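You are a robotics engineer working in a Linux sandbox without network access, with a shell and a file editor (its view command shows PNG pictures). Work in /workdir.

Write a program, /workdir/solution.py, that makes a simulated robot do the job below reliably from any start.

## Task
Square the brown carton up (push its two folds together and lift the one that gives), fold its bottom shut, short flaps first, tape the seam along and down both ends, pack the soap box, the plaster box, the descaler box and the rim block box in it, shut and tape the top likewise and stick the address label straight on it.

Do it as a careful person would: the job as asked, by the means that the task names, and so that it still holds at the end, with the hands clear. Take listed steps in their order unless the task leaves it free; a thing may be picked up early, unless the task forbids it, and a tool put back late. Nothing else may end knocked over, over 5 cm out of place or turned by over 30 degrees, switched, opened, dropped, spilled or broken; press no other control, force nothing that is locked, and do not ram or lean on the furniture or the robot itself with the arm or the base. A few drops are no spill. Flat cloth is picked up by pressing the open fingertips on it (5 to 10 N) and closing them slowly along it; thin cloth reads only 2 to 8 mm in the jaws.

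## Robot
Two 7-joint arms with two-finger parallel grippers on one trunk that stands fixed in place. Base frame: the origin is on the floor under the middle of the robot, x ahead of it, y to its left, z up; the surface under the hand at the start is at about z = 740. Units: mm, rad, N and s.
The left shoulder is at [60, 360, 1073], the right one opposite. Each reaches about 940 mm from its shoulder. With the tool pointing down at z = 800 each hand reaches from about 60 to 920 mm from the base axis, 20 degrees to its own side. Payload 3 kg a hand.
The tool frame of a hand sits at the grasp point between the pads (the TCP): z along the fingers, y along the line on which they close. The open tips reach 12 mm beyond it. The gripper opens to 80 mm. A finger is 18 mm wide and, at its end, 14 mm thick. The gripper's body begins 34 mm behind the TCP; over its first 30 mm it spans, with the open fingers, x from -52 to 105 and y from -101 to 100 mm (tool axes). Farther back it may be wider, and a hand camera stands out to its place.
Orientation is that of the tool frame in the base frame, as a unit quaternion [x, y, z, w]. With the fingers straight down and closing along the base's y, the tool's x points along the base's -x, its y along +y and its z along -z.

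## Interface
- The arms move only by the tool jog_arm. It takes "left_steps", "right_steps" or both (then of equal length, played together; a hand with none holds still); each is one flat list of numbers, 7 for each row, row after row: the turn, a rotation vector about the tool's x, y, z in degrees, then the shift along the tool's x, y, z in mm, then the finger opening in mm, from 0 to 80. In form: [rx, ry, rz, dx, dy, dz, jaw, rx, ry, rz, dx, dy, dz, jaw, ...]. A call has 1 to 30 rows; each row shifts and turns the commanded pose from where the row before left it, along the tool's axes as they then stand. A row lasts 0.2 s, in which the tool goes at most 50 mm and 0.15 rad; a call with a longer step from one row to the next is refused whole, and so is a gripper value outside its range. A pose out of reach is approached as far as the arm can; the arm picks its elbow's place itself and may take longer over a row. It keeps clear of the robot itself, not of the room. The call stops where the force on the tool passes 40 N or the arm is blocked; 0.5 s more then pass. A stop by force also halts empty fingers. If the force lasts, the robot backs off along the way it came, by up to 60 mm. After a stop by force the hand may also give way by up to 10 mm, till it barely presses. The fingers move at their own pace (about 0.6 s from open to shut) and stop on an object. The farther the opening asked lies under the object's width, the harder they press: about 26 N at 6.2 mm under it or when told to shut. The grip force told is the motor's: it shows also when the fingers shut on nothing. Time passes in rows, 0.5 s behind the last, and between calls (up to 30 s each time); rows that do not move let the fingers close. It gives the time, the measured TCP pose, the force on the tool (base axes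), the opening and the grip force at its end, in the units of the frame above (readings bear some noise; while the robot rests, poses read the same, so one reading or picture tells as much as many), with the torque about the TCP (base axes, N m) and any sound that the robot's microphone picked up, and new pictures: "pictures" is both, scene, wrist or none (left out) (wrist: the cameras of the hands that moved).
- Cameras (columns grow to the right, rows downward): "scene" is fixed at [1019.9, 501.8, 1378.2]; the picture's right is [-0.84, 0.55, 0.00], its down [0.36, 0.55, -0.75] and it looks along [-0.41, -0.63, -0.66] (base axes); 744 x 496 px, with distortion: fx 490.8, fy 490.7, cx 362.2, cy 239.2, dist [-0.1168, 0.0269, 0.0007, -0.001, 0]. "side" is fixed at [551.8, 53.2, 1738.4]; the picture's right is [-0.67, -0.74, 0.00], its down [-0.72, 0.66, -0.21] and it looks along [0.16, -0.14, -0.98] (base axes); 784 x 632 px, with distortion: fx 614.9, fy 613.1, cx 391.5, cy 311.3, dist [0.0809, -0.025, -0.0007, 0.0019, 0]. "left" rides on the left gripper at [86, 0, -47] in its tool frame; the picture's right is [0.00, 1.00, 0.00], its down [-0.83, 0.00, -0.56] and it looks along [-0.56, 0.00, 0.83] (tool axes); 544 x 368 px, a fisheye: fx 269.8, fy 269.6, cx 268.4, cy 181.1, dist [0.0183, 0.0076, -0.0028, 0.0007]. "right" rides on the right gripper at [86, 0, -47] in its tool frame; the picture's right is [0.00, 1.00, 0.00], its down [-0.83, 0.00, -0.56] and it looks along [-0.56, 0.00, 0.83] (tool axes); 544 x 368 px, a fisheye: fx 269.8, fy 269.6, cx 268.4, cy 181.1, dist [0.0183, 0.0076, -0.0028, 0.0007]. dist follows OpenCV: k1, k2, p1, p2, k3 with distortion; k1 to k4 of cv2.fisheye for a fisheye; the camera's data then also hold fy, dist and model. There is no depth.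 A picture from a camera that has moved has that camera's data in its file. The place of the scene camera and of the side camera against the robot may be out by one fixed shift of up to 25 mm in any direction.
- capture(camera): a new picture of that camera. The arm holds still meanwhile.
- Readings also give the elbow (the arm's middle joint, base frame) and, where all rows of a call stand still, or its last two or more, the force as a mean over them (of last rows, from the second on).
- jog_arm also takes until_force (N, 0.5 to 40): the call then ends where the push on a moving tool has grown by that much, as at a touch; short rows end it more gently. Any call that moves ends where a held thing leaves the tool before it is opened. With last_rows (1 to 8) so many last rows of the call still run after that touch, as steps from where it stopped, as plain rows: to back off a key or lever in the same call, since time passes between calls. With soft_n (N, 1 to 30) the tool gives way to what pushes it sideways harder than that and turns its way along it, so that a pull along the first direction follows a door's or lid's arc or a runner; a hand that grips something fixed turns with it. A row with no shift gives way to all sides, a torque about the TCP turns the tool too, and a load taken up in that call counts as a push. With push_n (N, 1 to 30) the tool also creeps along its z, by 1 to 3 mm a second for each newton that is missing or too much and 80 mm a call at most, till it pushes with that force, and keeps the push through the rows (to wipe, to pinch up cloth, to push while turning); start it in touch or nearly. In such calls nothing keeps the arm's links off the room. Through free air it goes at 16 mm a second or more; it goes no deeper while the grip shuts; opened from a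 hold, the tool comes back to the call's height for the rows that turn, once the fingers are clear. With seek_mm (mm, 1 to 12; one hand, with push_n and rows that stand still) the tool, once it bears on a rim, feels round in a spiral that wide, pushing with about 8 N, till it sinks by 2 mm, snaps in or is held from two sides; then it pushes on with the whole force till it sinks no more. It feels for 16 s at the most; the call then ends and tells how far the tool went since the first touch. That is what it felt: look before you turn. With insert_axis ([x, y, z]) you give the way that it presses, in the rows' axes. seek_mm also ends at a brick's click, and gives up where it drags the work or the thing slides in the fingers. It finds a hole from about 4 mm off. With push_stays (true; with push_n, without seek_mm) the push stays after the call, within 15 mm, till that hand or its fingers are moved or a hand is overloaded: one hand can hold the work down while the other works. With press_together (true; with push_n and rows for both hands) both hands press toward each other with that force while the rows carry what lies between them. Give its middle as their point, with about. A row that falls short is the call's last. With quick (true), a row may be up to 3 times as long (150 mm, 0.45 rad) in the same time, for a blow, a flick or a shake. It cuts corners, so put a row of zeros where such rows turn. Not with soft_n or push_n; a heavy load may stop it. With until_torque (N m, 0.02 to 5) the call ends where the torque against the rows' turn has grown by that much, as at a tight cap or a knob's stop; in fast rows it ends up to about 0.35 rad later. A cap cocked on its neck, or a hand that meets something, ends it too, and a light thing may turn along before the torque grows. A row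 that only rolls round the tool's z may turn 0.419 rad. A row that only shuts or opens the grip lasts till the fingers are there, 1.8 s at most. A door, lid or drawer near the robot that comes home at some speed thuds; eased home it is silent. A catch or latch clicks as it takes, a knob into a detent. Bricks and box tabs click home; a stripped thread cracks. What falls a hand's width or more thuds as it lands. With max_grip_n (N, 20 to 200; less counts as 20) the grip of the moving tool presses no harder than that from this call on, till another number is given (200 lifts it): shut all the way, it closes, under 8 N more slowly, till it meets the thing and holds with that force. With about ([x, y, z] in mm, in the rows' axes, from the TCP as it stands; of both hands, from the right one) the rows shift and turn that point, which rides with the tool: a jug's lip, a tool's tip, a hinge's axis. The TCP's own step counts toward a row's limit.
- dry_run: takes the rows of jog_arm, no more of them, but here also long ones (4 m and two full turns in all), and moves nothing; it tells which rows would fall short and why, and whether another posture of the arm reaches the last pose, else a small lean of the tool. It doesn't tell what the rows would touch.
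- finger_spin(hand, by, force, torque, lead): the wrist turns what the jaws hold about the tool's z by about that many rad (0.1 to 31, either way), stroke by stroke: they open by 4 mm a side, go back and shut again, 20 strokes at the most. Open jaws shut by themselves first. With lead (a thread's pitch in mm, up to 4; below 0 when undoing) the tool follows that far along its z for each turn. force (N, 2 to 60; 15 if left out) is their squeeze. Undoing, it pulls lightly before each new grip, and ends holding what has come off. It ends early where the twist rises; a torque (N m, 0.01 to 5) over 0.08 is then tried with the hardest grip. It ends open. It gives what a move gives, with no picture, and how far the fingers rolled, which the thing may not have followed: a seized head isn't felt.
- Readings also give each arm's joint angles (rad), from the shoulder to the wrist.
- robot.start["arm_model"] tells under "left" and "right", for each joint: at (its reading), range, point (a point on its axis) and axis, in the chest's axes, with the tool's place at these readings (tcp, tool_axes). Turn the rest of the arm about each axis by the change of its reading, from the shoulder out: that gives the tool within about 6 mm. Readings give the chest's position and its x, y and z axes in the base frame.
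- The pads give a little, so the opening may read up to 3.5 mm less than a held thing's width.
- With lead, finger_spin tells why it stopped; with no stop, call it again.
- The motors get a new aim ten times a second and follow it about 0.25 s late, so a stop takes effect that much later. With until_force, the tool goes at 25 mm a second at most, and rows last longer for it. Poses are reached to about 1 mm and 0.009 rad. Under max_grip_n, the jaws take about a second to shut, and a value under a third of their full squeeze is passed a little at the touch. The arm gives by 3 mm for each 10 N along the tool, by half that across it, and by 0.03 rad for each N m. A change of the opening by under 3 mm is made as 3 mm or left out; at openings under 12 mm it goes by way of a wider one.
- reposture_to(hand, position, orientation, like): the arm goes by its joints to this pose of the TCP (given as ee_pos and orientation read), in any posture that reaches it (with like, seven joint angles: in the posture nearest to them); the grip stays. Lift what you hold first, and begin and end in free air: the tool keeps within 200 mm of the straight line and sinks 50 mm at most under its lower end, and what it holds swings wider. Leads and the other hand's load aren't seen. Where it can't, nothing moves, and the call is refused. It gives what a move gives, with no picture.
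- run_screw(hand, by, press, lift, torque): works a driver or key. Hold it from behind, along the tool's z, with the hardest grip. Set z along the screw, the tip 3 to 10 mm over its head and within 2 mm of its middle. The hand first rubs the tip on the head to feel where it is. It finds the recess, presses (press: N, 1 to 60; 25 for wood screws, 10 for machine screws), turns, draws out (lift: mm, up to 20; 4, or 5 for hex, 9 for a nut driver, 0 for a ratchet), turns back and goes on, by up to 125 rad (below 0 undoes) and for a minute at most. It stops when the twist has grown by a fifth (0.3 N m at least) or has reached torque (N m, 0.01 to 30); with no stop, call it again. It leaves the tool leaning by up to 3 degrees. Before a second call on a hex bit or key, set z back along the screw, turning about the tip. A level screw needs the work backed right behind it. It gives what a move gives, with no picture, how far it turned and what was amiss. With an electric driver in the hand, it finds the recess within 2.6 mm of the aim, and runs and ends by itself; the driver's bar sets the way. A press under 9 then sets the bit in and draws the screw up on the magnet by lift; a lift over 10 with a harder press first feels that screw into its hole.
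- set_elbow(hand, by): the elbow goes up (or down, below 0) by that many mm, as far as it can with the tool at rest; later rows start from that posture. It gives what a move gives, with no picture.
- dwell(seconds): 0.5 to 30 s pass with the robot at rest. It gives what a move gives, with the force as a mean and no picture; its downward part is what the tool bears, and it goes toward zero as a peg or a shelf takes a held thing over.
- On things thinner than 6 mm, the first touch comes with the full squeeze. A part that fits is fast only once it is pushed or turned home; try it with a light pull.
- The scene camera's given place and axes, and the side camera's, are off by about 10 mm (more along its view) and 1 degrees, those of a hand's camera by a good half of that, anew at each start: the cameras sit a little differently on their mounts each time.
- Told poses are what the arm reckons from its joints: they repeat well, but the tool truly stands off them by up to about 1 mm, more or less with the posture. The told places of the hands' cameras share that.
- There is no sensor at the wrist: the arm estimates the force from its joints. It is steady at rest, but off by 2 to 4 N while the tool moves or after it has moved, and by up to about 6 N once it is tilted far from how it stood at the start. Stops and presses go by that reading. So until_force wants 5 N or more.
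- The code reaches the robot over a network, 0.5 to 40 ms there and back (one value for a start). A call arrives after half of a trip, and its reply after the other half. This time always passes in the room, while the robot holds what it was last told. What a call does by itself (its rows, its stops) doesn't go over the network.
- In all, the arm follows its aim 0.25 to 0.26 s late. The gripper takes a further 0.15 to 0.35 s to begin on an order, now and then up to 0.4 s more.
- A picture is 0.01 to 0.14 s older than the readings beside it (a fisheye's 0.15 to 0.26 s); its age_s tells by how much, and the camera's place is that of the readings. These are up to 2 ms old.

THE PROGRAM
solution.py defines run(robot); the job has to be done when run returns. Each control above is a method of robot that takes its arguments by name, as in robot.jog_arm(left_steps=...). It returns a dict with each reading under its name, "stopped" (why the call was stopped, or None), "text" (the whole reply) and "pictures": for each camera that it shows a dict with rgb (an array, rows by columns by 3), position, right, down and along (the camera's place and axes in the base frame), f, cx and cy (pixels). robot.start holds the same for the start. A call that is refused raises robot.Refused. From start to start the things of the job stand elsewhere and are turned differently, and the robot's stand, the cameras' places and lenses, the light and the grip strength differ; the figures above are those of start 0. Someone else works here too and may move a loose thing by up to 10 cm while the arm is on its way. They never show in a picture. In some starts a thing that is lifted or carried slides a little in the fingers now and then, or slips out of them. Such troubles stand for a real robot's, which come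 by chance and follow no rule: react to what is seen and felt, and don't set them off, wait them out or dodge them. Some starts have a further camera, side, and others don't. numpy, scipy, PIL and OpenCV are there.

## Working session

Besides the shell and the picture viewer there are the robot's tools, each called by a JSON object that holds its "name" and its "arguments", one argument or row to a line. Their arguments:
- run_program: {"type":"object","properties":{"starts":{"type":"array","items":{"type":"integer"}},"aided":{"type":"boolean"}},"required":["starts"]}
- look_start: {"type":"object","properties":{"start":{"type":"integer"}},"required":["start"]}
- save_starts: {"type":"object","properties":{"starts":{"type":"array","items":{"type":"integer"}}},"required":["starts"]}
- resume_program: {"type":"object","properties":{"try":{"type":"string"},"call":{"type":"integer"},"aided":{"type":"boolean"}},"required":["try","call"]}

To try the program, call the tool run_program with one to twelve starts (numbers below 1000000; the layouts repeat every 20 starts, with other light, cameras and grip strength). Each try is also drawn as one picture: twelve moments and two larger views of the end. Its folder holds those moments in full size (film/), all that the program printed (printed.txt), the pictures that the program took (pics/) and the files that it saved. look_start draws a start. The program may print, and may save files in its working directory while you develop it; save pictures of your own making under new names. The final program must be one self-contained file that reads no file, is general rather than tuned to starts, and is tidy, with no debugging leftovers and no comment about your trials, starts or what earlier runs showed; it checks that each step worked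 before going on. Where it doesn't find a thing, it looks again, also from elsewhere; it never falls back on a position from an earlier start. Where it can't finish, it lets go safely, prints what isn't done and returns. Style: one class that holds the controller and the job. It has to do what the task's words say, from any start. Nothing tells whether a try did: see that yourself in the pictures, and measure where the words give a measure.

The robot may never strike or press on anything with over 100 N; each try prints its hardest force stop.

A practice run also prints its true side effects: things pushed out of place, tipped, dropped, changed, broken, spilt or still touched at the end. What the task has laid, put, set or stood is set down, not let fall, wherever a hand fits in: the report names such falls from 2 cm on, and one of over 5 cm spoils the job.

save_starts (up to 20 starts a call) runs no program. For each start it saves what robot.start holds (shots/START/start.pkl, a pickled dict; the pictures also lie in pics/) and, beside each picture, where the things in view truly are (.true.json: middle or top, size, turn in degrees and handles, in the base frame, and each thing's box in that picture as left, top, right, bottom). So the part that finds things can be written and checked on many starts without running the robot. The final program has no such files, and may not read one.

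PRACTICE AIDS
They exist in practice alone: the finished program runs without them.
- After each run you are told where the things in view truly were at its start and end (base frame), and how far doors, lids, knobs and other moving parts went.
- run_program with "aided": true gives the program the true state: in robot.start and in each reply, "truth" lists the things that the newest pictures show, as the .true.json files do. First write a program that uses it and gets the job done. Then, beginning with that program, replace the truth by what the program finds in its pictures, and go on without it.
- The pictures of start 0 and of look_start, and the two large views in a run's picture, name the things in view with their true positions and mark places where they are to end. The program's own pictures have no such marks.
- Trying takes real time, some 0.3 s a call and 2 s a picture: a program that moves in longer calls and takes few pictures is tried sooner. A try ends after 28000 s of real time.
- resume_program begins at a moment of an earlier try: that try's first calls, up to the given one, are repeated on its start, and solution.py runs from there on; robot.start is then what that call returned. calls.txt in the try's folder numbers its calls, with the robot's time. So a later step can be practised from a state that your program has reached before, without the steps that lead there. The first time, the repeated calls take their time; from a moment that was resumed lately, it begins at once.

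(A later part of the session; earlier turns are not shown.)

{"name": "run_program", "arguments": {
  "starts": [7],
  "aided": true
}}

```text
start 7: the program ran to its end; ended at 187 s after 101 calls; force stops 0; side effects: supplies back bottom is still touched; supplies front bottom is still touched; picture: runs/061_start7/film.png
truly, at the start (base frame, mm): brown carton middle [737.0, -208.0, 742.0], turned -106.0 degrees; soap box middle [791.0, 51.0, 755.0], turned -98.0 degrees; brown carton inside top [694.0, -196.0, 828.0], turned -106.0 degrees; plaster box middle [790.0, 188.0, 753.0], turned -75.0 degrees; descaler box middle [669.0, 31.0, 757.0], turned -85.0 degrees; rim block box middle [675.0, 164.0, 756.0], turned -102.0 degrees; address label middle [912.0, 109.0, 815.0], turned -54.0 degrees; brown carton back bottom flap middle [599.0, -345.0, 752.0], turned to 0.0 degrees (shut 90.0, open 0.0); brown carton right bottom flap middle [593.0, -380.0, 745.0], turned to -0.0 degrees (shut 90.0, open 0.0); brown carton back wall middle [690.0, -372.0, 752.0], turned to 178.0 degrees (shut 90.0, open 0.0); brown carton right wall middle [680.0, -405.0, 745.0], turned to 2.0 degrees (shut 90.0, open 0.0); brown carton front bottom flap middle [647.0, -182.0, 742.0], turned to 0.0 degrees (shut 90.0, open 0.0); brown carton left bottom flap middle [661.0, -150.0, 749.0], turned to 0.0 degrees (shut 90.0, open 0.0); brown carton back top flap middle [780.0, -398.0, 752.0], turned to 0.0 degrees (shut 90.0, open 0.0); brown carton right top flap middle [766.0, -430.0, 745.0], turned to -0.0 degrees (shut 90.0, open 0.0); brown carton left wall middle [747.0, -175.0, 749.0], turned to 2.0 degrees (shut 90.0, open 0.0)
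truly, at the end (base frame, mm): brown carton middle [738.0, -123.0, 876.0], turned 157.0 degrees; soap box middle [791.0, 51.0, 755.0], turned -98.0 degrees; brown carton inside top [705.0, -203.0, 921.0], turned 157.0 degrees; plaster box middle [790.0, 188.0, 753.0], turned -75.0 degrees; descaler box middle [669.0, 31.0, 757.0], turned -85.0 degrees; rim block box middle [675.0, 164.0, 756.0], turned -102.0 degrees; address label middle [912.0, 109.0, 815.0], turned -54.0 degrees; brown carton right bottom flap middle [630.0, -173.0, 923.0], turned to 89.7 degrees (shut 90.0, open 0.0); brown carton front bottom flap middle [722.0, -163.0, 927.0], turned to 90.0 degrees (shut 90.0, open 0.0); brown carton right wall middle [590.0, -156.0, 876.0], turned to 88.3 degrees (shut 90.0, open 0.0); brown carton back bottom flap middle [684.0, -242.0, 927.0], turned to 90.0 degrees (shut 90.0, open 0.0); brown carton back wall middle [667.0, -282.0, 876.0], turned to 91.7 degrees (shut 90.0, open 0.0); brown carton left bottom flap middle [776.0, -232.0, 923.0], turned to 89.7 degrees (shut 90.0, open 0.0); brown carton right top flap middle [591.0, -156.0, 786.0], turned to 1.3 degrees (shut 90.0, open 0.0); brown carton front top flap middle [738.0, -123.0, 783.0], turned to 0.7 degrees (shut 90.0, open 0.0); brown carton back top flap middle [669.0, -278.0, 783.0], turned to 5.3 degrees (shut 90.0, open 0.0)
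truly, parts that move: brown carton back bottom flap turns from 90 (shut) to 0 (open) degrees: 0 at the start, -3.2 to 90 on the way, 90 at the end; brown carton right bottom flap turns from 90 (shut) to 0 (open) degrees: -0 at the start, -0 to 133.2 on the way, 89.7 at the end; brown carton back wall turns from 90 (shut) to 0 (open) degrees: 178 at the start, 53.5 to 178 on the way, 91.7 at the end; brown carton right wall turns from 90 (shut) to 0 (open) degrees: 2 at the start, 2 to 126.5 on the way, 88.3 at the end; brown carton front bottom flap turns from 90 (shut) to 0 (open) degrees: 0 at the start, -1.5 to 90 on the way, 90 at the end; brown carton left bottom flap turns from 90 (shut) to 0 (open) degrees: 0 at the start, 0 to 111 on the way, 89.7 at the end; brown carton back top flap turns from 90 (shut) to 0 (open) degrees: 0 at the start, -1.3 to 5.4 on the way, 5.3 at the end; brown carton right top flap turns from 90 (shut) to 0 (open) degrees: -0 at the start, -0 to 1.3 on the way, 1.3 at the end
```

```bash
cd /workdir && ls && cat build.sh lg.sh && wc -l src/*.py && cat src/a_geom.py src/b_vision.py
```

```text
build.sh
cal.pkl
cam.py
crop.py
dev.py
e1.py
e10.py
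e11.py
e12.py
e13.py
e14.py
e15.py
e16.py
e17.py
e18.py
e19.py
e2.py
e20.py
e3.py
e4.py
e5.py
e6.py
e7.py
e8.py
e9.py
f2.py
fl.py
gunlib.py
kin.py
l2.sh
l3.sh
last.sh
lg.sh
lib.py
mk.sh
mont.py
off.py
offv.py
p1.py
p2.py
p3.py
p4.py
pics
pk.py
plan.py
runs
shots
solution.py
sq.py
src
start0
t.py
t1.py
t2.py
t3.py
t4.py
tp.py
v
#!/bin/bash
# build.sh final | build.sh [end=N] [from=TRY_startS:STEP] [side=1] [extra=file]
cd /workdir; cat src/*.py > solution.py
[ "$1" = final ] || python3 - "$@" <<'EOP'
import sys,pickle
D=dict(a.split('=') for a in sys.argv[1:]); out={k:int(v) for k,v in D.items() if k in('end','side')}
if 'from' in D:
    t,s=D['from'].split(':'); st=pickle.load(open(f'runs/{t}/states.pkl','rb'))[int(s)]; out['state']=pickle.dumps(st); print('resume',t,'call',st[1])
open('solution.py','a').write(open('dev.py').read()+f'\nDEV={out!r}\n'+(open(D['extra']).read() if 'extra' in D else ''))
EOP
python3 -c "import ast;ast.parse(open('solution.py').read())"
#!/bin/bash
# lg.sh TRY [regex]  : compact logs; Q=1 keeps joint angles, T=1 keeps truth on call lines
for d in /workdir/runs/$1*; do echo "## $(basename $d)"; grep -E "${2:-FIT|NOTE|FAIL|STOP|!|Error}" $d/log.txt | { [ -n "$Q" ] && cat || sed -E 's/ q-?[0-9.]+,[-0-9.,]+//g'; } | { [ -n "$T" ] && cat || sed -E '/^\[/s/ TR .*//'; } | sed -E 's/\.0\b//g; s/ [fklr]W(8[89]|9[012])\b//g; s/ [fklr][BT]-?0\b//g; s/ from [-0-9,]+//; s/ brown//' | cut -c1-${W:-210}; done
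  135 src/a_geom.py
  310 src/b_vision.py
  149 src/c_motion.py
  127 src/d_square.py
  120 src/e_flaps.py
    6 src/z_run.py
  847 total
"""Erect, tape, pack and label a carton with two arms, seeing through the hand cameras.

Lengths are in mm and angles in degrees.  A pose is (position, rotation matrix, jaw opening).
"""
import math
from itertools import combinations, product
from types import SimpleNamespace

import cv2
import numpy as np
from scipy.ndimage import gaussian_filter1d
from scipy.optimize import least_squares
from scipy.spatial.transform import Rotation

X, Y, Z = np.eye(3)
HANDS = ('left', 'right')


def vec(*values):
    return np.array(values, float)


def sin(degrees):
    return math.sin(math.radians(degrees))


def cos(degrees):
    return math.cos(math.radians(degrees))


def norm(v):
    return float(np.linalg.norm(v))


def unit(v):
    return v / np.linalg.norm(v, axis=-1, keepdims=True)


def wrap(degrees, period=360):
    return (degrees + period / 2) % period - period / 2


def from_rotvec(v):
    return cv2.Rodrigues(np.asarray(v, float))[0]


def to_rotvec(matrix):
    return Rotation.from_matrix(matrix).as_rotvec()


def rot(axis, degrees):
    return from_rotvec(unit(axis) * math.radians(degrees))


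def frame(z, x):
    """The rotation with this z axis whose x axis is nearest to x."""
    z = unit(z)
    x = unit(x - z * (x @ z))
    return np.column_stack([x, np.cross(z, x), z])


def moved(pose, shift):
    return (pose[0] + shift, *pose[1:])


DOWN = frame(-Z, -X)


# ---------------------------------------------------------------- hand cameras

def project(view, points):
    """Pixels of points of the room in a fisheye view; those far off its axis land outside."""
    c = (points - view.origin) @ view.axes
    radius = np.hypot(c[..., 0], c[..., 1]) + 1e-9
    t = np.arctan2(radius, c[..., 2])
    t2, k = t * t, view.dist
    bent = np.where(t < 1.4, t * (1 + t2 * (k[0] + t2 * (k[1] + t2 * (k[2] + t2 * k[3])))), 9.0)
    return c[..., :2] * (bent / radius)[..., None] * view.focal + view.centre


def camera_rays(view, pixels):
    """Unit rays through pixels, in the camera's own axes."""
    xy = (pixels - view.centre) / view.focal
    bent = np.linalg.norm(xy, axis=-1, keepdims=True) + 1e-9
    t, k = bent, view.dist
    for _ in range(6):
        t2 = t * t
        t = bent / (1 + t2 * (k[0] + t2 * (k[1] + t2 * (k[2] + t2 * k[3]))))
    return np.concatenate([xy / bent * np.sin(t), np.cos(t)], axis=-1)


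def at_height(view, pixels, z):
    rays = camera_rays(view, pixels) @ view.axes.T
    return view.origin + rays * (z - view.origin[2]) / rays[..., 2:]


def remount(view, mount):
    """Place a view by its told pose and the error of its camera's mount (turn, then shift)."""
    origin, axes = view.told
    view.origin = origin + axes @ mount[3:]
    view.axes = axes @ from_rotvec(np.radians(mount[:3]))


def make_view(picture, tool, mount):
    u, _, vt = np.linalg.svd(np.column_stack([picture['right'], picture['down'], picture['along']]))
    view = SimpleNamespace(
        told=(vec(*picture['position']), u @ vt), tool=tool, rgb=np.ascontiguousarray(picture['rgb']),
        focal=vec(picture['f'], picture['fy']), centre=vec(picture['cx'], picture['cy']), dist=picture['dist'])
    remount(view, mount)
    view.free = free_pixels(view)
    return view


def free_pixels(view):
    """Mask of the pixels that show neither the camera's own hand nor the rim of its lens."""
    height, width = view.rgb.shape[:2]
    grid = np.stack(np.meshgrid(np.arange(width), np.arange(height)), axis=-1)
    mask = (np.linalg.norm(grid - view.centre, axis=-1) < 1.08 * view.focal[0]).astype(np.uint8)
    position, axes, jaw = view.tool
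    half = jaw / 2
    parts = [((-35, 35), (-105, 105), (-60, -30))]
    for side in (-1, 1):
        parts.append(((-13, 13), (side * (half - 4), side * (half + 19)), (-14, 16)))
        parts.append(((-15, 15), (side * (half + 2), side * (half + 31)), (-40, -6)))
    for part in parts:
        corners = np.array(list(product(part[0], np.linspace(*part[1], 7), part[2])))
        pixels = np.clip(project(view, position + corners @ axes.T), -2000, 2000)
        if part is parts[0]:
            pixels = pixels[corners[:, 2] > -40]
            outline = np.vstack([pixels[7:], [[width * 2, height * 2], [-width, height * 2]]])
            cv2.fillPoly(mask, [outline.astype(np.int32)], 0)
        else:
            cv2.fillConvexPoly(mask, cv2.convexHull(pixels.astype(np.int32)), 0)
    mask[:2] = mask[-2:] = mask[:, :2] = mask[:, -2:] = 0
    return mask


def features(view):
    grey = cv2.cvtColor(view.rgb, cv2.COLOR_RGB2GRAY)
    found, codes = cv2.SIFT_create(contrastThreshold=0.01, edgeThreshold=8).detectAndCompute(grey, view.free)
    rays = camera_rays(view, np.array([point.pt for point in found]) - 0.25)
    return rays, np.sqrt(codes / codes.sum(axis=1, keepdims=True))


def matched_rays(views):
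    """For each pair of views, the rays to the details that both of them show."""
    found = [features(view) for view in views]
    pairs = []
    for i, j in combinations(range(len(views)), 2):
        (rays_i, codes_i), (rays_j, codes_j) = found[i], found[j]
        planes = unit(np.cross(rays_i @ views[i].axes.T, views[j].origin - views[i].origin))
        likeness = np.where(np.abs(planes @ views[j].axes @ rays_j.T) < 0.08, codes_i @ codes_j.T, 0)
        best = np.argsort(-likeness, axis=1)[:, :2]
        rows = np.arange(len(best))
        apart = np.sqrt(np.maximum(2 - 2 * likeness[rows[:, None], best], 0))
        sure = (apart[:, 0] < np.minimum(0.5, 0.75 * apart[:, 1])) & (likeness.argmax(axis=0)[best[:, 0]] == rows)
        pairs.append((views[i], views[j], rays_i[sure], rays_j[best[sure, 0]]))
    return pairs


def find_mount(views):
    """The mount error that makes the views of one camera agree, and how many details then do."""
    pairs = matched_rays(views)

    def misfit(mount):
        for view in views:
            remount(view, mount)
        errors = []
        for first, second, rays_1, rays_2 in pairs:
            rays_1, rays_2 = rays_1 @ first.axes.T, rays_2 @ second.axes.T
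            base = second.origin - first.origin
            plane_1, plane_2 = np.cross(rays_1, base), np.cross(rays_2, base)
            scale = first.focal[0] / np.sqrt((plane_1 ** 2 + plane_2 ** 2).sum(axis=1))
            errors.append(scale * (plane_1 * rays_2).sum(axis=1))
        return np.concatenate(errors + [mount[:3], mount[3:] / 15])

    mount = np.zeros(6)
    for pixels in (4, 1.5, 0.5):
        mount = least_squares(misfit, mount, loss='cauchy', f_scale=pixels, x_scale=[1, 1, 1, 6, 6, 6]).x
    return mount, int((np.abs(misfit(mount)) < 1).sum())


# ---------------------------------------------------------------- colours and edges

# Hues as log(red / green) and log(blue / green) against the table's, and how far off they may be.
HUES = {'brown': (0.38, -0.49, 24), 'red': (1.0, -0.2, 22), 'purple': (0.6, 0.21, 26), 'green': (-0.29, -0.44, 35),
        'blue': (-0.25, 0.29, 35), 'yellow': (0.27, -0.95, 15)}


def ramp(value, none, full):
    return np.clip((value - none) / (full - none), 0, 1)


def lookup(image, pixels):
    """Values of an image at pixels of any shape, zero outside it."""
    flat = pixels.reshape(-1, pixels.shape[-2], 2).astype(np.float32)
    return cv2.remap(image, flat, None, cv2.INTER_LINEAR).reshape(pixels.shape[:-1] + image.shape[2:])


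def log_colours(view):
    """Two hue channels and the brightness."""
    red, green, blue = cv2.split(np.log(cv2.GaussianBlur(view.rgb.astype(np.float32), (0, 0), 0.7) + 8))
    return cv2.merge([red - green, blue - green, (red + green + blue) / 3])


def table_colour(views, table):
    """The commonest colour in the table's plane."""
    grid = np.stack(np.meshgrid(np.arange(580, 1000, 10), np.arange(-650, 400, 10), [table]), axis=-1)[:, :, 0]
    pixels = [project(view, grid) for view in views]
    colours = np.vstack([lookup(log_colours(view), at)[lookup(view.free, at) > 0] for view, at in zip(views, pixels)])
    counts, us, vs = np.histogram2d(colours[:, 0], colours[:, 1], bins=100, range=((-1, 1), (-1, 1)))
    i, j = np.unravel_index(cv2.GaussianBlur(counts, (0, 0), 1).argmax(), counts.shape)
    return np.median(colours[np.hypot(colours[:, 0] - us[i], colours[:, 1] - vs[j]) < 0.08], axis=0)


def develop(view, ground):
    """Add the colours against the table's, and the edges (by twice their angle), to a view."""
    view.colours = log_colours(view) - np.float32(ground)
    weighted = view.colours * np.float32([1.5, 1.5, 1])
    gx, gy = cv2.Sobel(weighted, -1, 1, 0, scale=1 / 8), cv2.Sobel(weighted, -1, 0, 1, scale=1 / 8)
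    xx, xy, yy = (gx * gx).sum(axis=2), (gx * gy).sum(axis=2), (gy * gy).sum(axis=2)
    strongest = cv2.dilate(xx + yy, np.ones((5, 5), np.uint8)) + 0.025 ** 2
    view.edges = cv2.merge([(xx - yy) / strongest, 2 * xy / strongest]) * view.free[..., None]
    view.tints = {}


def tint(view, colour):
    """How surely each pixel has this colour, from 0 to 1."""
    if colour not in view.tints:
        u, v, light = cv2.split(view.colours)
        if colour == 'white':
            sure = ramp(light, -0.15, 0.2) * ramp(np.hypot(u - 0.15, v + 0.12), 0.17, 0.1)
        else:
            u0, v0, spread = HUES[colour]
            along = (u * u0 + v * v0) / (u0 * u0 + v0 * v0)
            off = np.abs(np.degrees(np.arctan2(u * v0 - v * u0, u * u0 + v * v0)))
            sure = ramp(along, 0.58 if colour == 'brown' else 0.4, 0.8) * ramp(off, spread, 0.6 * spread)
        view.tints[colour] = sure.astype(np.float32)
    return view.tints[colour]


def seen_share(views, images, points):
    """For each point the mean of the images over the views that show it, and the number of these."""
    total, count = 0, 0
    for view, image in zip(views, images):
        pixels = project(view, points)
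        shown = lookup(view.free, pixels) > 0
        total, count = total + shown * lookup(image, pixels), count + shown
    return total / np.maximum(count, 1), count


# ---------------------------------------------------------------- fitting solid models to views
# A model turns a vector of parameters into parts: (shape, position, axes).

def block(size, tinted=True, spacing=9):
    half = np.array(size, float) / 2
    points, tangents = [], []
    for axis in np.flatnonzero(half > 3):
        count = math.ceil(2 * half[axis] / spacing)
        for step, first, second in product((np.arange(count) + 0.5) / count * 2 - 1, (-1, 1), (-1, 1)):
            points.append(np.insert([float(first), second], axis, step) * half)
            tangents.append(np.eye(3)[axis])
    return SimpleNamespace(points=np.array(points), tangents=np.array(tangents), tinted=tinted,
                           normals=np.vstack([np.eye(3), -np.eye(3)]), offsets=np.r_[half, half])


def cylinder(radius, height, tinted=True):
    turn = np.linspace(0, 2 * np.pi, 40, endpoint=False)
    out = np.column_stack([np.cos(turn), np.sin(turn), 0 * turn])
    return SimpleNamespace(points=np.vstack([radius * out + side * height / 2 * Z for side in (1, -1)]),
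                           tangents=np.tile(np.cross(Z, out), (2, 1)), tinted=tinted,
                           normals=np.vstack([out, Z, -Z]), offsets=np.r_[[radius] * 40, height / 2, height / 2])


def first_hit(parts, origin, rays):
    """How far each ray goes before it meets a part, and whether that part has the model's colour."""
    distance, tinted = np.full(len(rays), np.inf), np.zeros(len(rays))
    for shape, position, axes in parts:
        normals = shape.normals @ axes.T
        speed = rays @ normals.T + 1e-12
        reach = (shape.offsets - normals @ (origin - position)) / speed
        enter = np.where(speed < 0, reach, -np.inf).max(axis=1)
        hit = (enter > 0) & (enter < np.where(speed > 0, reach, np.inf).min(axis=1)) & (enter < distance)
        distance[hit], tinted[hit] = enter[hit], shape.tinted
    return distance, tinted


def edge_points(parts):
    return np.vstack([position + shape.points @ axes.T for shape, position, axes in parts])


def visible_edges(parts, view):
    """The edge points that a view shows: numbers, pixels, normals, and the side that the colour is on."""
    points = edge_points(parts)
    pixels = project(view, points)
    along = project(view, points + np.vstack([shape.tangents @ axes.T for shape, _, axes in parts])) - pixels
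    away = np.linalg.norm(points - view.origin, axis=1)
    shown = np.flatnonzero((lookup(view.free, pixels) > 0) & (np.linalg.norm(along, axis=1) * away > 60))
    distance, _ = first_hit(parts, view.origin, unit(points[shown] - view.origin))
    shown = shown[distance > away[shown] - 0.7]
    normals = unit(along[shown][:, ::-1] * [1, -1])
    sides = [first_hit(parts, view.origin, camera_rays(view, pixels[shown] + step * normals) @ view.axes.T)[1]
             for step in (1.2, -1.2)]
    return shown, pixels[shown], normals, sides[0] - sides[1]


def evidence(view, colour, pixels, normals, sides, offsets):
    """How much the picture looks like the model's edge, at these offsets across each edge point."""
    across = pixels[:, None] + normals[:, None] * offsets[:, None]
    doubled = np.column_stack([normals[:, 0] ** 2 - normals[:, 1] ** 2, 2 * normals[:, 0] * normals[:, 1]])
    edge = np.maximum((lookup(view.edges, across) * doubled[:, None]).sum(axis=2), 0)
    image, step = tint(view, colour), 2.5 * normals[:, None]
    change = sides[:, None] * (lookup(image, across + step) - lookup(image, across - step))
    return edge * np.where(sides[:, None] == 0, 0.5, 0.4 + 1.6 * np.maximum(change, 0))


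def judge(model, params, views, colour):
    """The net support for a model's edges, and the share of its outline that is really there."""
    support, outline = 0, []
    parts = model(params)
    for view in views:
        _, pixels, normals, sides = visible_edges(parts, view)
        if len(pixels):
            found = evidence(view, colour, pixels, normals, sides, np.linspace(-1.5, 1.5, 5)).max(axis=1)
            support += (found - np.where(sides == 0, 0.15, 0.6)).sum()
            outline += list(found[sides != 0] > 0.6)
    return support, sum(outline) / (len(outline) + 5)


def refine(model, params, span, views, colour):
    """The best parameters within about this span, with the model's motion taken as linear."""
    parts = model(params)
    free = np.flatnonzero(span)
    nudged = np.array([edge_points(model(params + 0.1 * span * np.eye(len(span))[i])) for i in free])
    seen = [(view, *visible_edges(parts, view)) for view in views]
    seen = [entry for entry in seen if len(entry[1])]
    if not seen:
        return params
    slopes = np.hstack([10 * ((project(view, nudged[:, shown]) - pixels) * normals).sum(axis=2)
                        for view, shown, pixels, normals, _ in seen])
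    reach = np.clip(2 * np.percentile(np.linalg.norm(slopes, axis=0), 90), 4, 70)
    offsets = np.linspace(-reach, reach, 161)
    profiles = np.vstack([evidence(view, colour, *edges, offsets) for view, _, *edges in seen])
    profiles = gaussian_filter1d(profiles, 4, axis=1)
    profiles[:, [0, -1]] = 0
    profiles /= profiles.max(axis=1).mean() + 1e-6
    rows, random = np.arange(len(profiles)), np.random.default_rng(0)
    trials = random.uniform(-1, 1, (1500, len(free))) * random.uniform(0, 1, (1500, 1)) ** 0.3
    for width in (0.2, 0.12, 0.07, 0.04, 0.02, 0):
        columns = np.clip(np.rint(80 + trials @ slopes * (80 / reach)), 0, 160).astype(int)
        order = np.argsort((trials ** 2).sum(axis=1) - profiles[rows, columns].sum(axis=1))
        best = trials[order[:12]]
        changed = random.random((360, len(free))) < max(0.5, 1 / len(free))
        trials = np.vstack([best, np.repeat(best, 30, axis=0) + changed * random.normal(0, width, changed.shape)])
    result = params.copy()
    result[free] += best.mean(axis=0) * span[free]
    return result


def fit(model, guess, span, views, colour):
    """Fit a model to views from a guess; gives its parameters and the share of its outline found."""
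    params, span = np.array(guess, float), np.array(span, float)
    for scale in (1, 0.4, 0.15, 0.08):
        params = refine(model, params, span * scale, views, colour)
    return params, judge(model, params, views, colour)[1]


def spot(views, colour, size, height, area):
    """Where a level rectangle of this colour lies in an area (x, x, y, y): x, y and the long side's heading."""
    xs, ys = np.arange(area[0], area[1], 4.0), np.arange(area[2], area[3], 4.0)
    grid = np.stack(np.meshgrid(xs, ys, [height], indexing='ij'), axis=-1)[:, :, 0]
    share, _ = seen_share(views, [tint(view, colour) for view in views], grid)
    steps = 4.0 * np.arange(-int(math.hypot(*size) / 8 + 4), int(math.hypot(*size) / 8 + 4) + 1)
    best = (-1, None)
    for heading in range(0, 180, 6):
        long = np.abs(steps[:, None] * cos(heading) + steps * sin(heading)) - size[0] / 2
        short = np.abs(steps * cos(heading) - steps[:, None] * sin(heading)) - size[1] / 2
        outside = np.maximum(long, short)
        inner, rim = outside <= 0, (outside > 0) & (outside < 14)
        score = cv2.filter2D(share.astype(np.float32), -1, inner / inner.sum() - 0.7 * rim / rim.sum(),
                             borderType=cv2.BORDER_CONSTANT)
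        i, j = np.unravel_index(score.argmax(), score.shape)
        if score[i, j] > best[0]:
            best = (score[i, j], vec(xs[i], ys[j], heading))
    return best[1] if best[0] > 0.2 else None


# ---------------------------------------------------------------- the things of the job

LENGTH, WIDTH, HEIGHT, FLAP, BOARD = 240, 170, 101, 86, 3.5
BOXES = {'descaler box': ('blue', (80, 48, 34)), 'plaster box': ('green', (90, 52, 26)),
         'rim block box': ('yellow', (88, 50, 32)), 'soap box': ('purple', (85, 54, 30))}
LABEL, FEEDER_HEIGHT = (114, 76), 75

WALLS = [block((side, BOARD, HEIGHT)) for side in (LENGTH, WIDTH)]
FLAPS = [block((side, BOARD, FLAP)) for side in (LENGTH - 6, WIDTH - 6)]
HANDLE, ROLL, HUB = block((127.5, 20.6, 30), spacing=6), cylinder(53.5, 48, False), cylinder(36.5, 49.5)


def carton_parts(centre, axes, corner, upper, lower):
    """Walls and flaps round the third axis; corner is 90 when square.

    The flaps are folded in by the angles given, in the order right, far, left, near.
    """
    along, across, up = axes.T
    slant = cos(corner) * along + sin(corner) * across
    folds = [centre + s * LENGTH / 2 * along + t * WIDTH / 2 * slant for s, t in ((-1, -1), (1, -1), (1, 1), (-1, 1))]
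    parts = []
    for i, run in enumerate((along, slant, -along, -slant)):
        inward = np.cross(up, run)
        middle = (folds[i] + folds[(i + 1) % 4]) / 2 - BOARD / 2 * inward
        parts.append((WALLS[i % 2], middle, np.column_stack([run, inward, up])))
        for end, angle in ((1, upper[i]), (-1, lower[i])):
            out = end * cos(angle) * up + sin(angle) * inward
            hinge = middle + end * (HEIGHT / 2 - BOARD * (i % 2)) * up
            parts.append((FLAPS[i % 2], hinge + FLAP / 2 * out, np.column_stack([run, np.cross(out, run), out])))
    return parts


def lying_model(table):
    """The carton lying on a long wall: that wall's x, y and heading, and the angle of its corner."""
    def model(p):
        along = rot(Z, p[2]) @ X
        centre = vec(p[0], p[1], table + BOARD) + WIDTH / 2 * (cos(p[3]) * along + sin(p[3]) * Z)
        return carton_parts(centre, np.column_stack([along, Z, np.cross(along, Z)]), p[3], [0] * 4, [0] * 4)
    return model


def standing_model(rim, lower):
    """The carton standing on end: x, y, heading, the angle of its corner and its upper flaps' angles."""
    def model(p):
        return carton_parts(vec(p[0], p[1], rim - HEIGHT / 2), rot(Z, p[2]), p[3], p[4:8], [lower] * 4)
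    return model


def level_model(size, z):
    """A block that lies level with its middle at this height: x, y and heading."""
    shape = block(size, spacing=5)
    return lambda p: [(shape, vec(p[0], p[1], z), rot(Z, p[2]))]


def gun_parts(position, axes):
    """The tape gun, from the middle of its handle: x to the nose, y to the roll, z along the roll's axis."""
    roll = position + axes @ vec(124, 25.6, 0)
    return [(HANDLE, position, axes), (ROLL, roll, axes), (HUB, roll, axes)]
```

```bash
cd /workdir && cat src/c_motion.py src/d_square.py
```

```text
def touching(point, axes, jaw, corner=0.0):
    """The pose that brings the finger tips, at this offset along the tool's x, to a point."""
    return point - axes @ vec(corner, 0, TIP), axes, jaw


def looking(x, y, z, yaw=0, pitch=0, roll=0):
    return vec(x, y, z), rot(Z, yaw) @ rot(Y, -pitch) @ rot(X, roll) @ DOWN, 80


def heading_of(direction):
    return math.degrees(math.atan2(direction[1], direction[0]))


TIP = 12
HOME = {'left': vec(600, 90, 320), 'right': vec(600, -420, 320)}
POSTURE = {'left': (0.35, 0.2, 0.15, 1.9, 0, 1, 0.5), 'right': (-0.05, 0.2, -0.05, 1.9, 0, 1, -0.1)}


class CartonJob:
    """The two arms, their cameras and the steps of the job; a step that fails raises RuntimeError."""

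    def __init__(self, robot):
        self.robot = robot
        self.reply = robot.start
        self.aim = {hand: self.pose(hand) for hand in HANDS}
        self.mount = {hand: np.zeros(6) for hand in HANDS}
        self.ground = {}
        self.heard = []
        self.table = 740.0
        self.lying = None
        self.carton = None
        self.rim = None
        self.lower_flaps = 0

    # ------------------------------------------------------------ moving

    def pose(self, hand):
        axes = Rotation.from_quat(self.reply[hand + '_orientation']).as_matrix()
        return vec(*self.reply[hand + '_ee_pos']), axes, float(np.clip(self.reply[hand + '_gripper_width'], 0, 80))

    def force(self, hand):
        return vec(*self.reply[hand + '_ft_force'])

    def move(self, left=None, right=None, step=40, turn=7.5, **options):
        """Take the hands through poses together, by at most step and turn a row.

        What a pose leaves out stays as it is.  Tells whether the end was reached; only a move with
        until_force may stop early.
        """
        routes = {hand: route if isinstance(route, list) else [route]
                  for hand, route in zip(HANDS, (left, right)) if route is not None}
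        paths = {hand: [self.aim[hand]] for hand in routes}
        for leg in range(max(map(len, routes.values()))):
            legs = {}
            for hand, route in routes.items():
                start, given = paths[hand][-1], route[min(leg, len(route) - 1)]
                end = [old if new is None else new for old, new in zip(start, (*given, None, None, None))]
                legs[hand] = start, end[0] - start[0], to_rotvec(start[1].T @ end[1]), end[2]
            count = math.ceil(max(max(norm(shift) / step, math.degrees(norm(twist)) / turn, 1)
                                  for _, shift, twist, _ in legs.values()) - 1e-6)
            for hand, (start, shift, twist, jaw) in legs.items():
                paths[hand] += [(start[0] + part * shift, start[1] @ from_rotvec(part * twist), jaw)
                                for part in np.arange(1, count + 1) / count]
        rows = len(next(iter(paths.values()))) - 1
        return all(self.play({hand: path[first:first + 31] for hand, path in paths.items()}, options)
                   for first in range(0, rows, 30))

    def play(self, paths, options):
        steps = {}
        for hand, path in paths.items():
            rows = [np.r_[np.degrees(to_rotvec(a[1].T @ b[1])), a[1].T @ (b[0] - a[0]), b[2]]
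                    for a, b in zip(path, path[1:])]
            steps[hand + '_steps'] = np.concatenate(rows).tolist()
        self.reply = self.robot.jog_arm(**steps, **options)
        text = self.reply['text']
        self.heard += [line for line in text.splitlines() if line.startswith('heard')]
        short = 'out of reach' in text
        for hand, path in paths.items():
            self.aim[hand] = (*self.pose(hand)[:2], path[-1][2]) if short or self.reply['stopped'] else path[-1]
        if short or (self.reply['stopped'] and 'until_force' not in options):
            raise RuntimeError(self.reply['stopped'] or 'a pose was out of reach')
        return not self.reply['stopped']

    def wait(self, hand, rows, jaw=None, **options):
        self.move(**{hand: [(None, None, jaw)] * rows}, **options)

    def trim(self, *hands):
        """In free air: let the next move make up for how far these hands stand off their aim."""
        for hand in hands:
            (position, axes, _), (aimed, aimed_axes, jaw) = self.pose(hand), self.aim[hand]
            twist = from_rotvec(0.7 * to_rotvec(aimed_axes.T @ axes))
            self.aim[hand] = aimed + 0.8 * (position - aimed), aimed_axes @ twist, jaw

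    def rest(self, *hands):
        """Bring hands, which must have a free way, to their places over the table, with the elbows up."""
        poses = {hand: (HOME[hand] + self.table * Z, DOWN, 80) for hand in hands}
        self.move(**poses)
        for hand, (position, axes, _) in poses.items():
            if np.abs(vec(*self.reply[hand + '_joint angles']) - POSTURE[hand]).max() > 0.4:
                self.reply = self.robot.reposture_to(hand=hand, position=position.tolist(), like=list(POSTURE[hand]),
                                                     orientation=Rotation.from_matrix(axes).as_quat().tolist())
                self.aim[hand] = (*self.pose(hand)[:2], 80)
        self.trim(*hands)

    # ------------------------------------------------------------ seeing

    def look(self, *hands):
        self.move(**{hand: self.aim[hand] for hand in hands}, pictures='wrist')
        views = [make_view(self.reply['pictures'][hand], self.pose(hand), self.mount[hand]) for hand in hands]
        for hand, view in zip(hands, views):
            if hand in self.ground:
                develop(view, self.ground[hand])
        return views

    def survey(self):
        """Look over the table from all sides, which tells how the cameras sit, and find the carton."""
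        self.rest(*HANDS)
        views = {hand: [] for hand in HANDS}
        for left, right in (((560, 120, 1000, 0, 0), (560, -400, 1000, 0, 0)),
                            ((640, 260, 980, -55, -5), (660, -200, 980, -55, -5)),
                            ((700, 130, 1010, 0, -28), (700, -400, 1010, 0, -28)),
                            ((640, 20, 980, 50, 0), (640, -560, 980, 55, 0)),
                            ((640, 100, 900, 0, 22), (660, -400, 900, 0, 22)),
                            ((600, 100, 960, -20, 0, -25), (620, -420, 960, 20, 0, 25))):
            self.move(looking(*left), looking(*right))
            for hand, view in zip(HANDS, self.look(*HANDS)):
                views[hand].append(view)
        for hand in HANDS:
            self.mount[hand], agreeing = find_mount(views[hand])
            if agreeing < 60:
                raise RuntimeError('the pictures of the %s hand do not agree' % hand)
            self.ground[hand] = table_colour(views[hand], self.table)
            for view in views[hand]:
                view.free = free_pixels(view)
                develop(view, self.ground[hand])
        self.find_flat(views['right'])
        self.rest(*HANDS)

    def find_flat(self, views):
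        guess = spot(views, 'brown', (LENGTH + WIDTH, HEIGHT + 2 * FLAP), self.table + 8, (480, 1020, -620, 100))
        if guess is None:
            raise RuntimeError('the flat carton is not to be seen')
        heading = guess[2] - 180
        wall = guess[:2] - WIDTH / 2 * (rot(Z, heading) @ X)[:2]
        self.lying, share = fit(lying_model(self.table), (*wall, heading, 2), (14, 14, 5, 0), views, 'brown')
        if share < 0.6:
            raise RuntimeError('the carton does not lie flat')

    # ------------------------------------------------------------ squaring the carton up

    def look_flat(self):
        self.move(right=looking(650, -290, self.table + 270, 0, -22))
        self.find_flat(self.look('right'))

    def bring_flat(self):
        """Slide the flat carton, by its side edges, to where both hands reach its folds."""
        goal = vec(660, -176, -90)

        def grip(place, squeeze, height):
            along = rot(Z, place[2]) @ X
            away = np.cross(Z, along)
            wall = vec(place[0], place[1], self.table + height) - 93 * away
            return (touching(wall - (117 - squeeze) * along, rot(away, 4) @ frame(-Z, -along), 50, -9),
                    touching(wall + (288 - squeeze) * along, rot(away, -14) @ frame(-Z, along), 50, -9))

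        for _ in range(3):
            if norm(self.lying[:2] - goal[:2]) < 7 and abs(self.lying[2] - goal[2]) < 2.5:
                return
            self.move(*grip(self.lying, -8, 90))
            self.move(*grip(self.lying, -8, 45))
            self.trim(*HANDS)
            self.move(*grip(self.lying, -8, 2), step=10)
            self.move(*grip(self.lying, 4, 2), step=4)
            self.move_both([grip(self.lying[:3] + part * (goal - self.lying[:3]), 4, 2)
                            for part in (0.25, 0.5, 0.75, 1)], step=10, turn=1.5)
            self.move_both([grip(goal, -6, 3), grip(goal, -6, 130)], step=20)
            self.rest('left')
            self.look_flat()
        raise RuntimeError('the flat carton does not slide into place')

    def move_both(self, pairs, **options):
        return self.move([pair[0] for pair in pairs], [pair[1] for pair in pairs], **options)

    def square_up(self):
        """Open the carton until it is square, take it between the hands and stand it up, bottom on top."""
        along = rot(Z, self.lying[2]) @ X
        away = np.cross(Z, along)
        hinge = vec(*self.lying[:2], self.table + BOARD) + LENGTH / 2 * along

        def tips(side, point, lean, corner=-9):
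            return touching(point, rot(away, side * lean) @ frame(-Z, side * along), 50, corner)

        def left(rise, lean, squeeze):
            return tips(-1, hinge + (LENGTH - squeeze) * (sin(rise) * Z - cos(rise) * along), lean)

        def right(rise, lean, squeeze, overlap=6):
            outward, under = cos(rise) * along + sin(rise) * Z, sin(rise) * along - cos(rise) * Z
            point = hinge + (WIDTH - squeeze) * outward
            point = point + rot(away, lean) @ (min(3, rise / 8) * along - overlap * Z)
            if rise > 30:
                point = point + under * max(0, BOARD - (point - hinge) @ under)
            return tips(1, point, lean)

        # Feel the table beside the folds, push the folds together and lift the right one.
        beside = moved(left(0, 5, -9), -BOARD * Z), moved(right(1.9, -5, -9), -3.1 * Z)
        self.move_both([[moved(pose, height * Z) for pose in beside] for height in (90, 30)])
        self.trim(*HANDS)
        self.move(*[moved(pose, 6 * Z) for pose in beside], step=8)
        for depth in (3, 5, 7):
            self.move(*[moved(pose, -depth * Z) for pose in beside], step=3)
            self.note('touch', [(self.pose(h)[0][2] - pose[0][2], self.force(h)[2]) for h, pose in zip(HANDS, beside)])
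            if min(self.force(hand)[2] for hand in HANDS) > 6:
                break
        self.move(moved(left(0, 5, -9), -Z), right(1.9, -5, -9), step=3)
        self.note('beside', [(self.pose(h)[0][2] - pose[0][2], self.force(h)[2]) for h, pose in zip(HANDS, beside)])
        self.move(moved(left(0, 5, 11), -Z), right(1.9, -5, 11), step=5)
        self.move([moved(left(0, 5, squeeze), -Z) for squeeze in (11, 11, 10, 3)],
                  [right(6, -4, 11), right(12, 2, 11), right(22, 10, 9), right(36, 15, 2)], step=8)
        views = self.look(*HANDS)
        shut, opened = (judge(lying_model(self.table), np.r_[self.lying[:3], corner], views, 'brown')[0]
                        for corner in (2, 35))
        self.note('pop', shut, opened)
        if opened < shut:
            self.move(moved(left(0, 5, -9), 100 * Z), right(40, 15, -30))
            raise RuntimeError('the folds did not give')

        # Raise the left fold until the carton stands on a short wall, then push it square.
        self.move_both([(left(rise, min(45, 7 + 0.8 * rise), 1), right(other, lean, 1, 8))
                        for rise, other, lean in ((12, 42, 17), (25, 48, 19), (38, 54, 22), (52, 58, 28), (64, 62, 35))],
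                       step=10)
        self.move_both([(left(64, left_lean, 0), right(rise, lean, 1, 6 if rise > 5 else 4))
                        for left_lean, rise, lean in ((55, 45, 32), (68, 28, 27), (80, 12, 22), (90, 4, 20))], step=12)
        middle = hinge + WIDTH / 2 * along + 155 * Z

        def pusher(depth, up=0):
            return tips(-1, middle - (88.5 - depth) * along + up * Z, 90, 0)

        def plate(depth, up=0):
            return touching(middle + (88.5 - depth) * along + up * Z, frame(-along, -away), 80)

        def slant(corner):
            return cos(corner) / sin(corner)

        self.move([pusher(-103, 35), pusher(-164 * slant(63))], step=10)
        self.move(right=[tips(1, hinge + 188 * along + 25 * Z, 25), tips(1, hinge + 192 * along + 110 * Z, 50),
                         plate(-8, 35), plate(101 * slant(63) - 5)], step=15)
        self.move_both([(pusher(-164 * slant(corner)), plate(101 * slant(corner) - 3)) for corner in (70, 80, 90)],
                       step=10)
        self.move(pusher(5), plate(5), step=3)
        if (self.force('right') - self.force('left')) @ along < 8:
            raise RuntimeError('the carton is not between the hands')

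        def carry(point, turned, roll=0):
            tip = point - 83.5 * turned @ along - 9 * sin(roll) * turned @ along
            position, axes, jaw = plate(5)
            return (touching(tip, rot(Z, roll) @ turned @ pusher(5)[1], 50),
                    (point + turned @ (position - middle), turned @ axes, jaw))

        heading, roll = -20, 14
        swing = heading - 90 - self.lying[2]
        start = middle + 30 * Z
        goal = vec(686, -175, self.table + FLAP + HEIGHT / 2 - 1) + 35 * rot(Z, heading) @ X
        self.move_both([carry(start + part * (goal + 62 * Z - start),
                              rot(Z, part * (swing + roll)) @ rot(-along, 90 * part)) for part in np.linspace(0, 1, 7)],
                       step=15, turn=6)
        self.move_both([carry(goal + (62 - 52 * part) * Z, rot(Z, swing + roll * (1 - part)) @ rot(-along, 90),
                              roll * part) for part in (1 / 3, 2 / 3, 1)], step=10)
        holding = carry(goal, rot(Z, swing) @ rot(-along, 90), roll)
        self.move(*holding, step=4)
        out = rot(Z, heading) @ Y
        self.move(moved(holding[0], 15 * out), moved(holding[1], -15 * out), step=5)
        self.move(moved(holding[0], 30 * out + 150 * Z), moved(holding[1], -30 * out + 150 * Z))
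        self.rim, self.lower_flaps = self.table + FLAP + HEIGHT - 0.5, 0
        self.carton = vec(691, -177, heading, 90, 0, 0, 0, 0)
```

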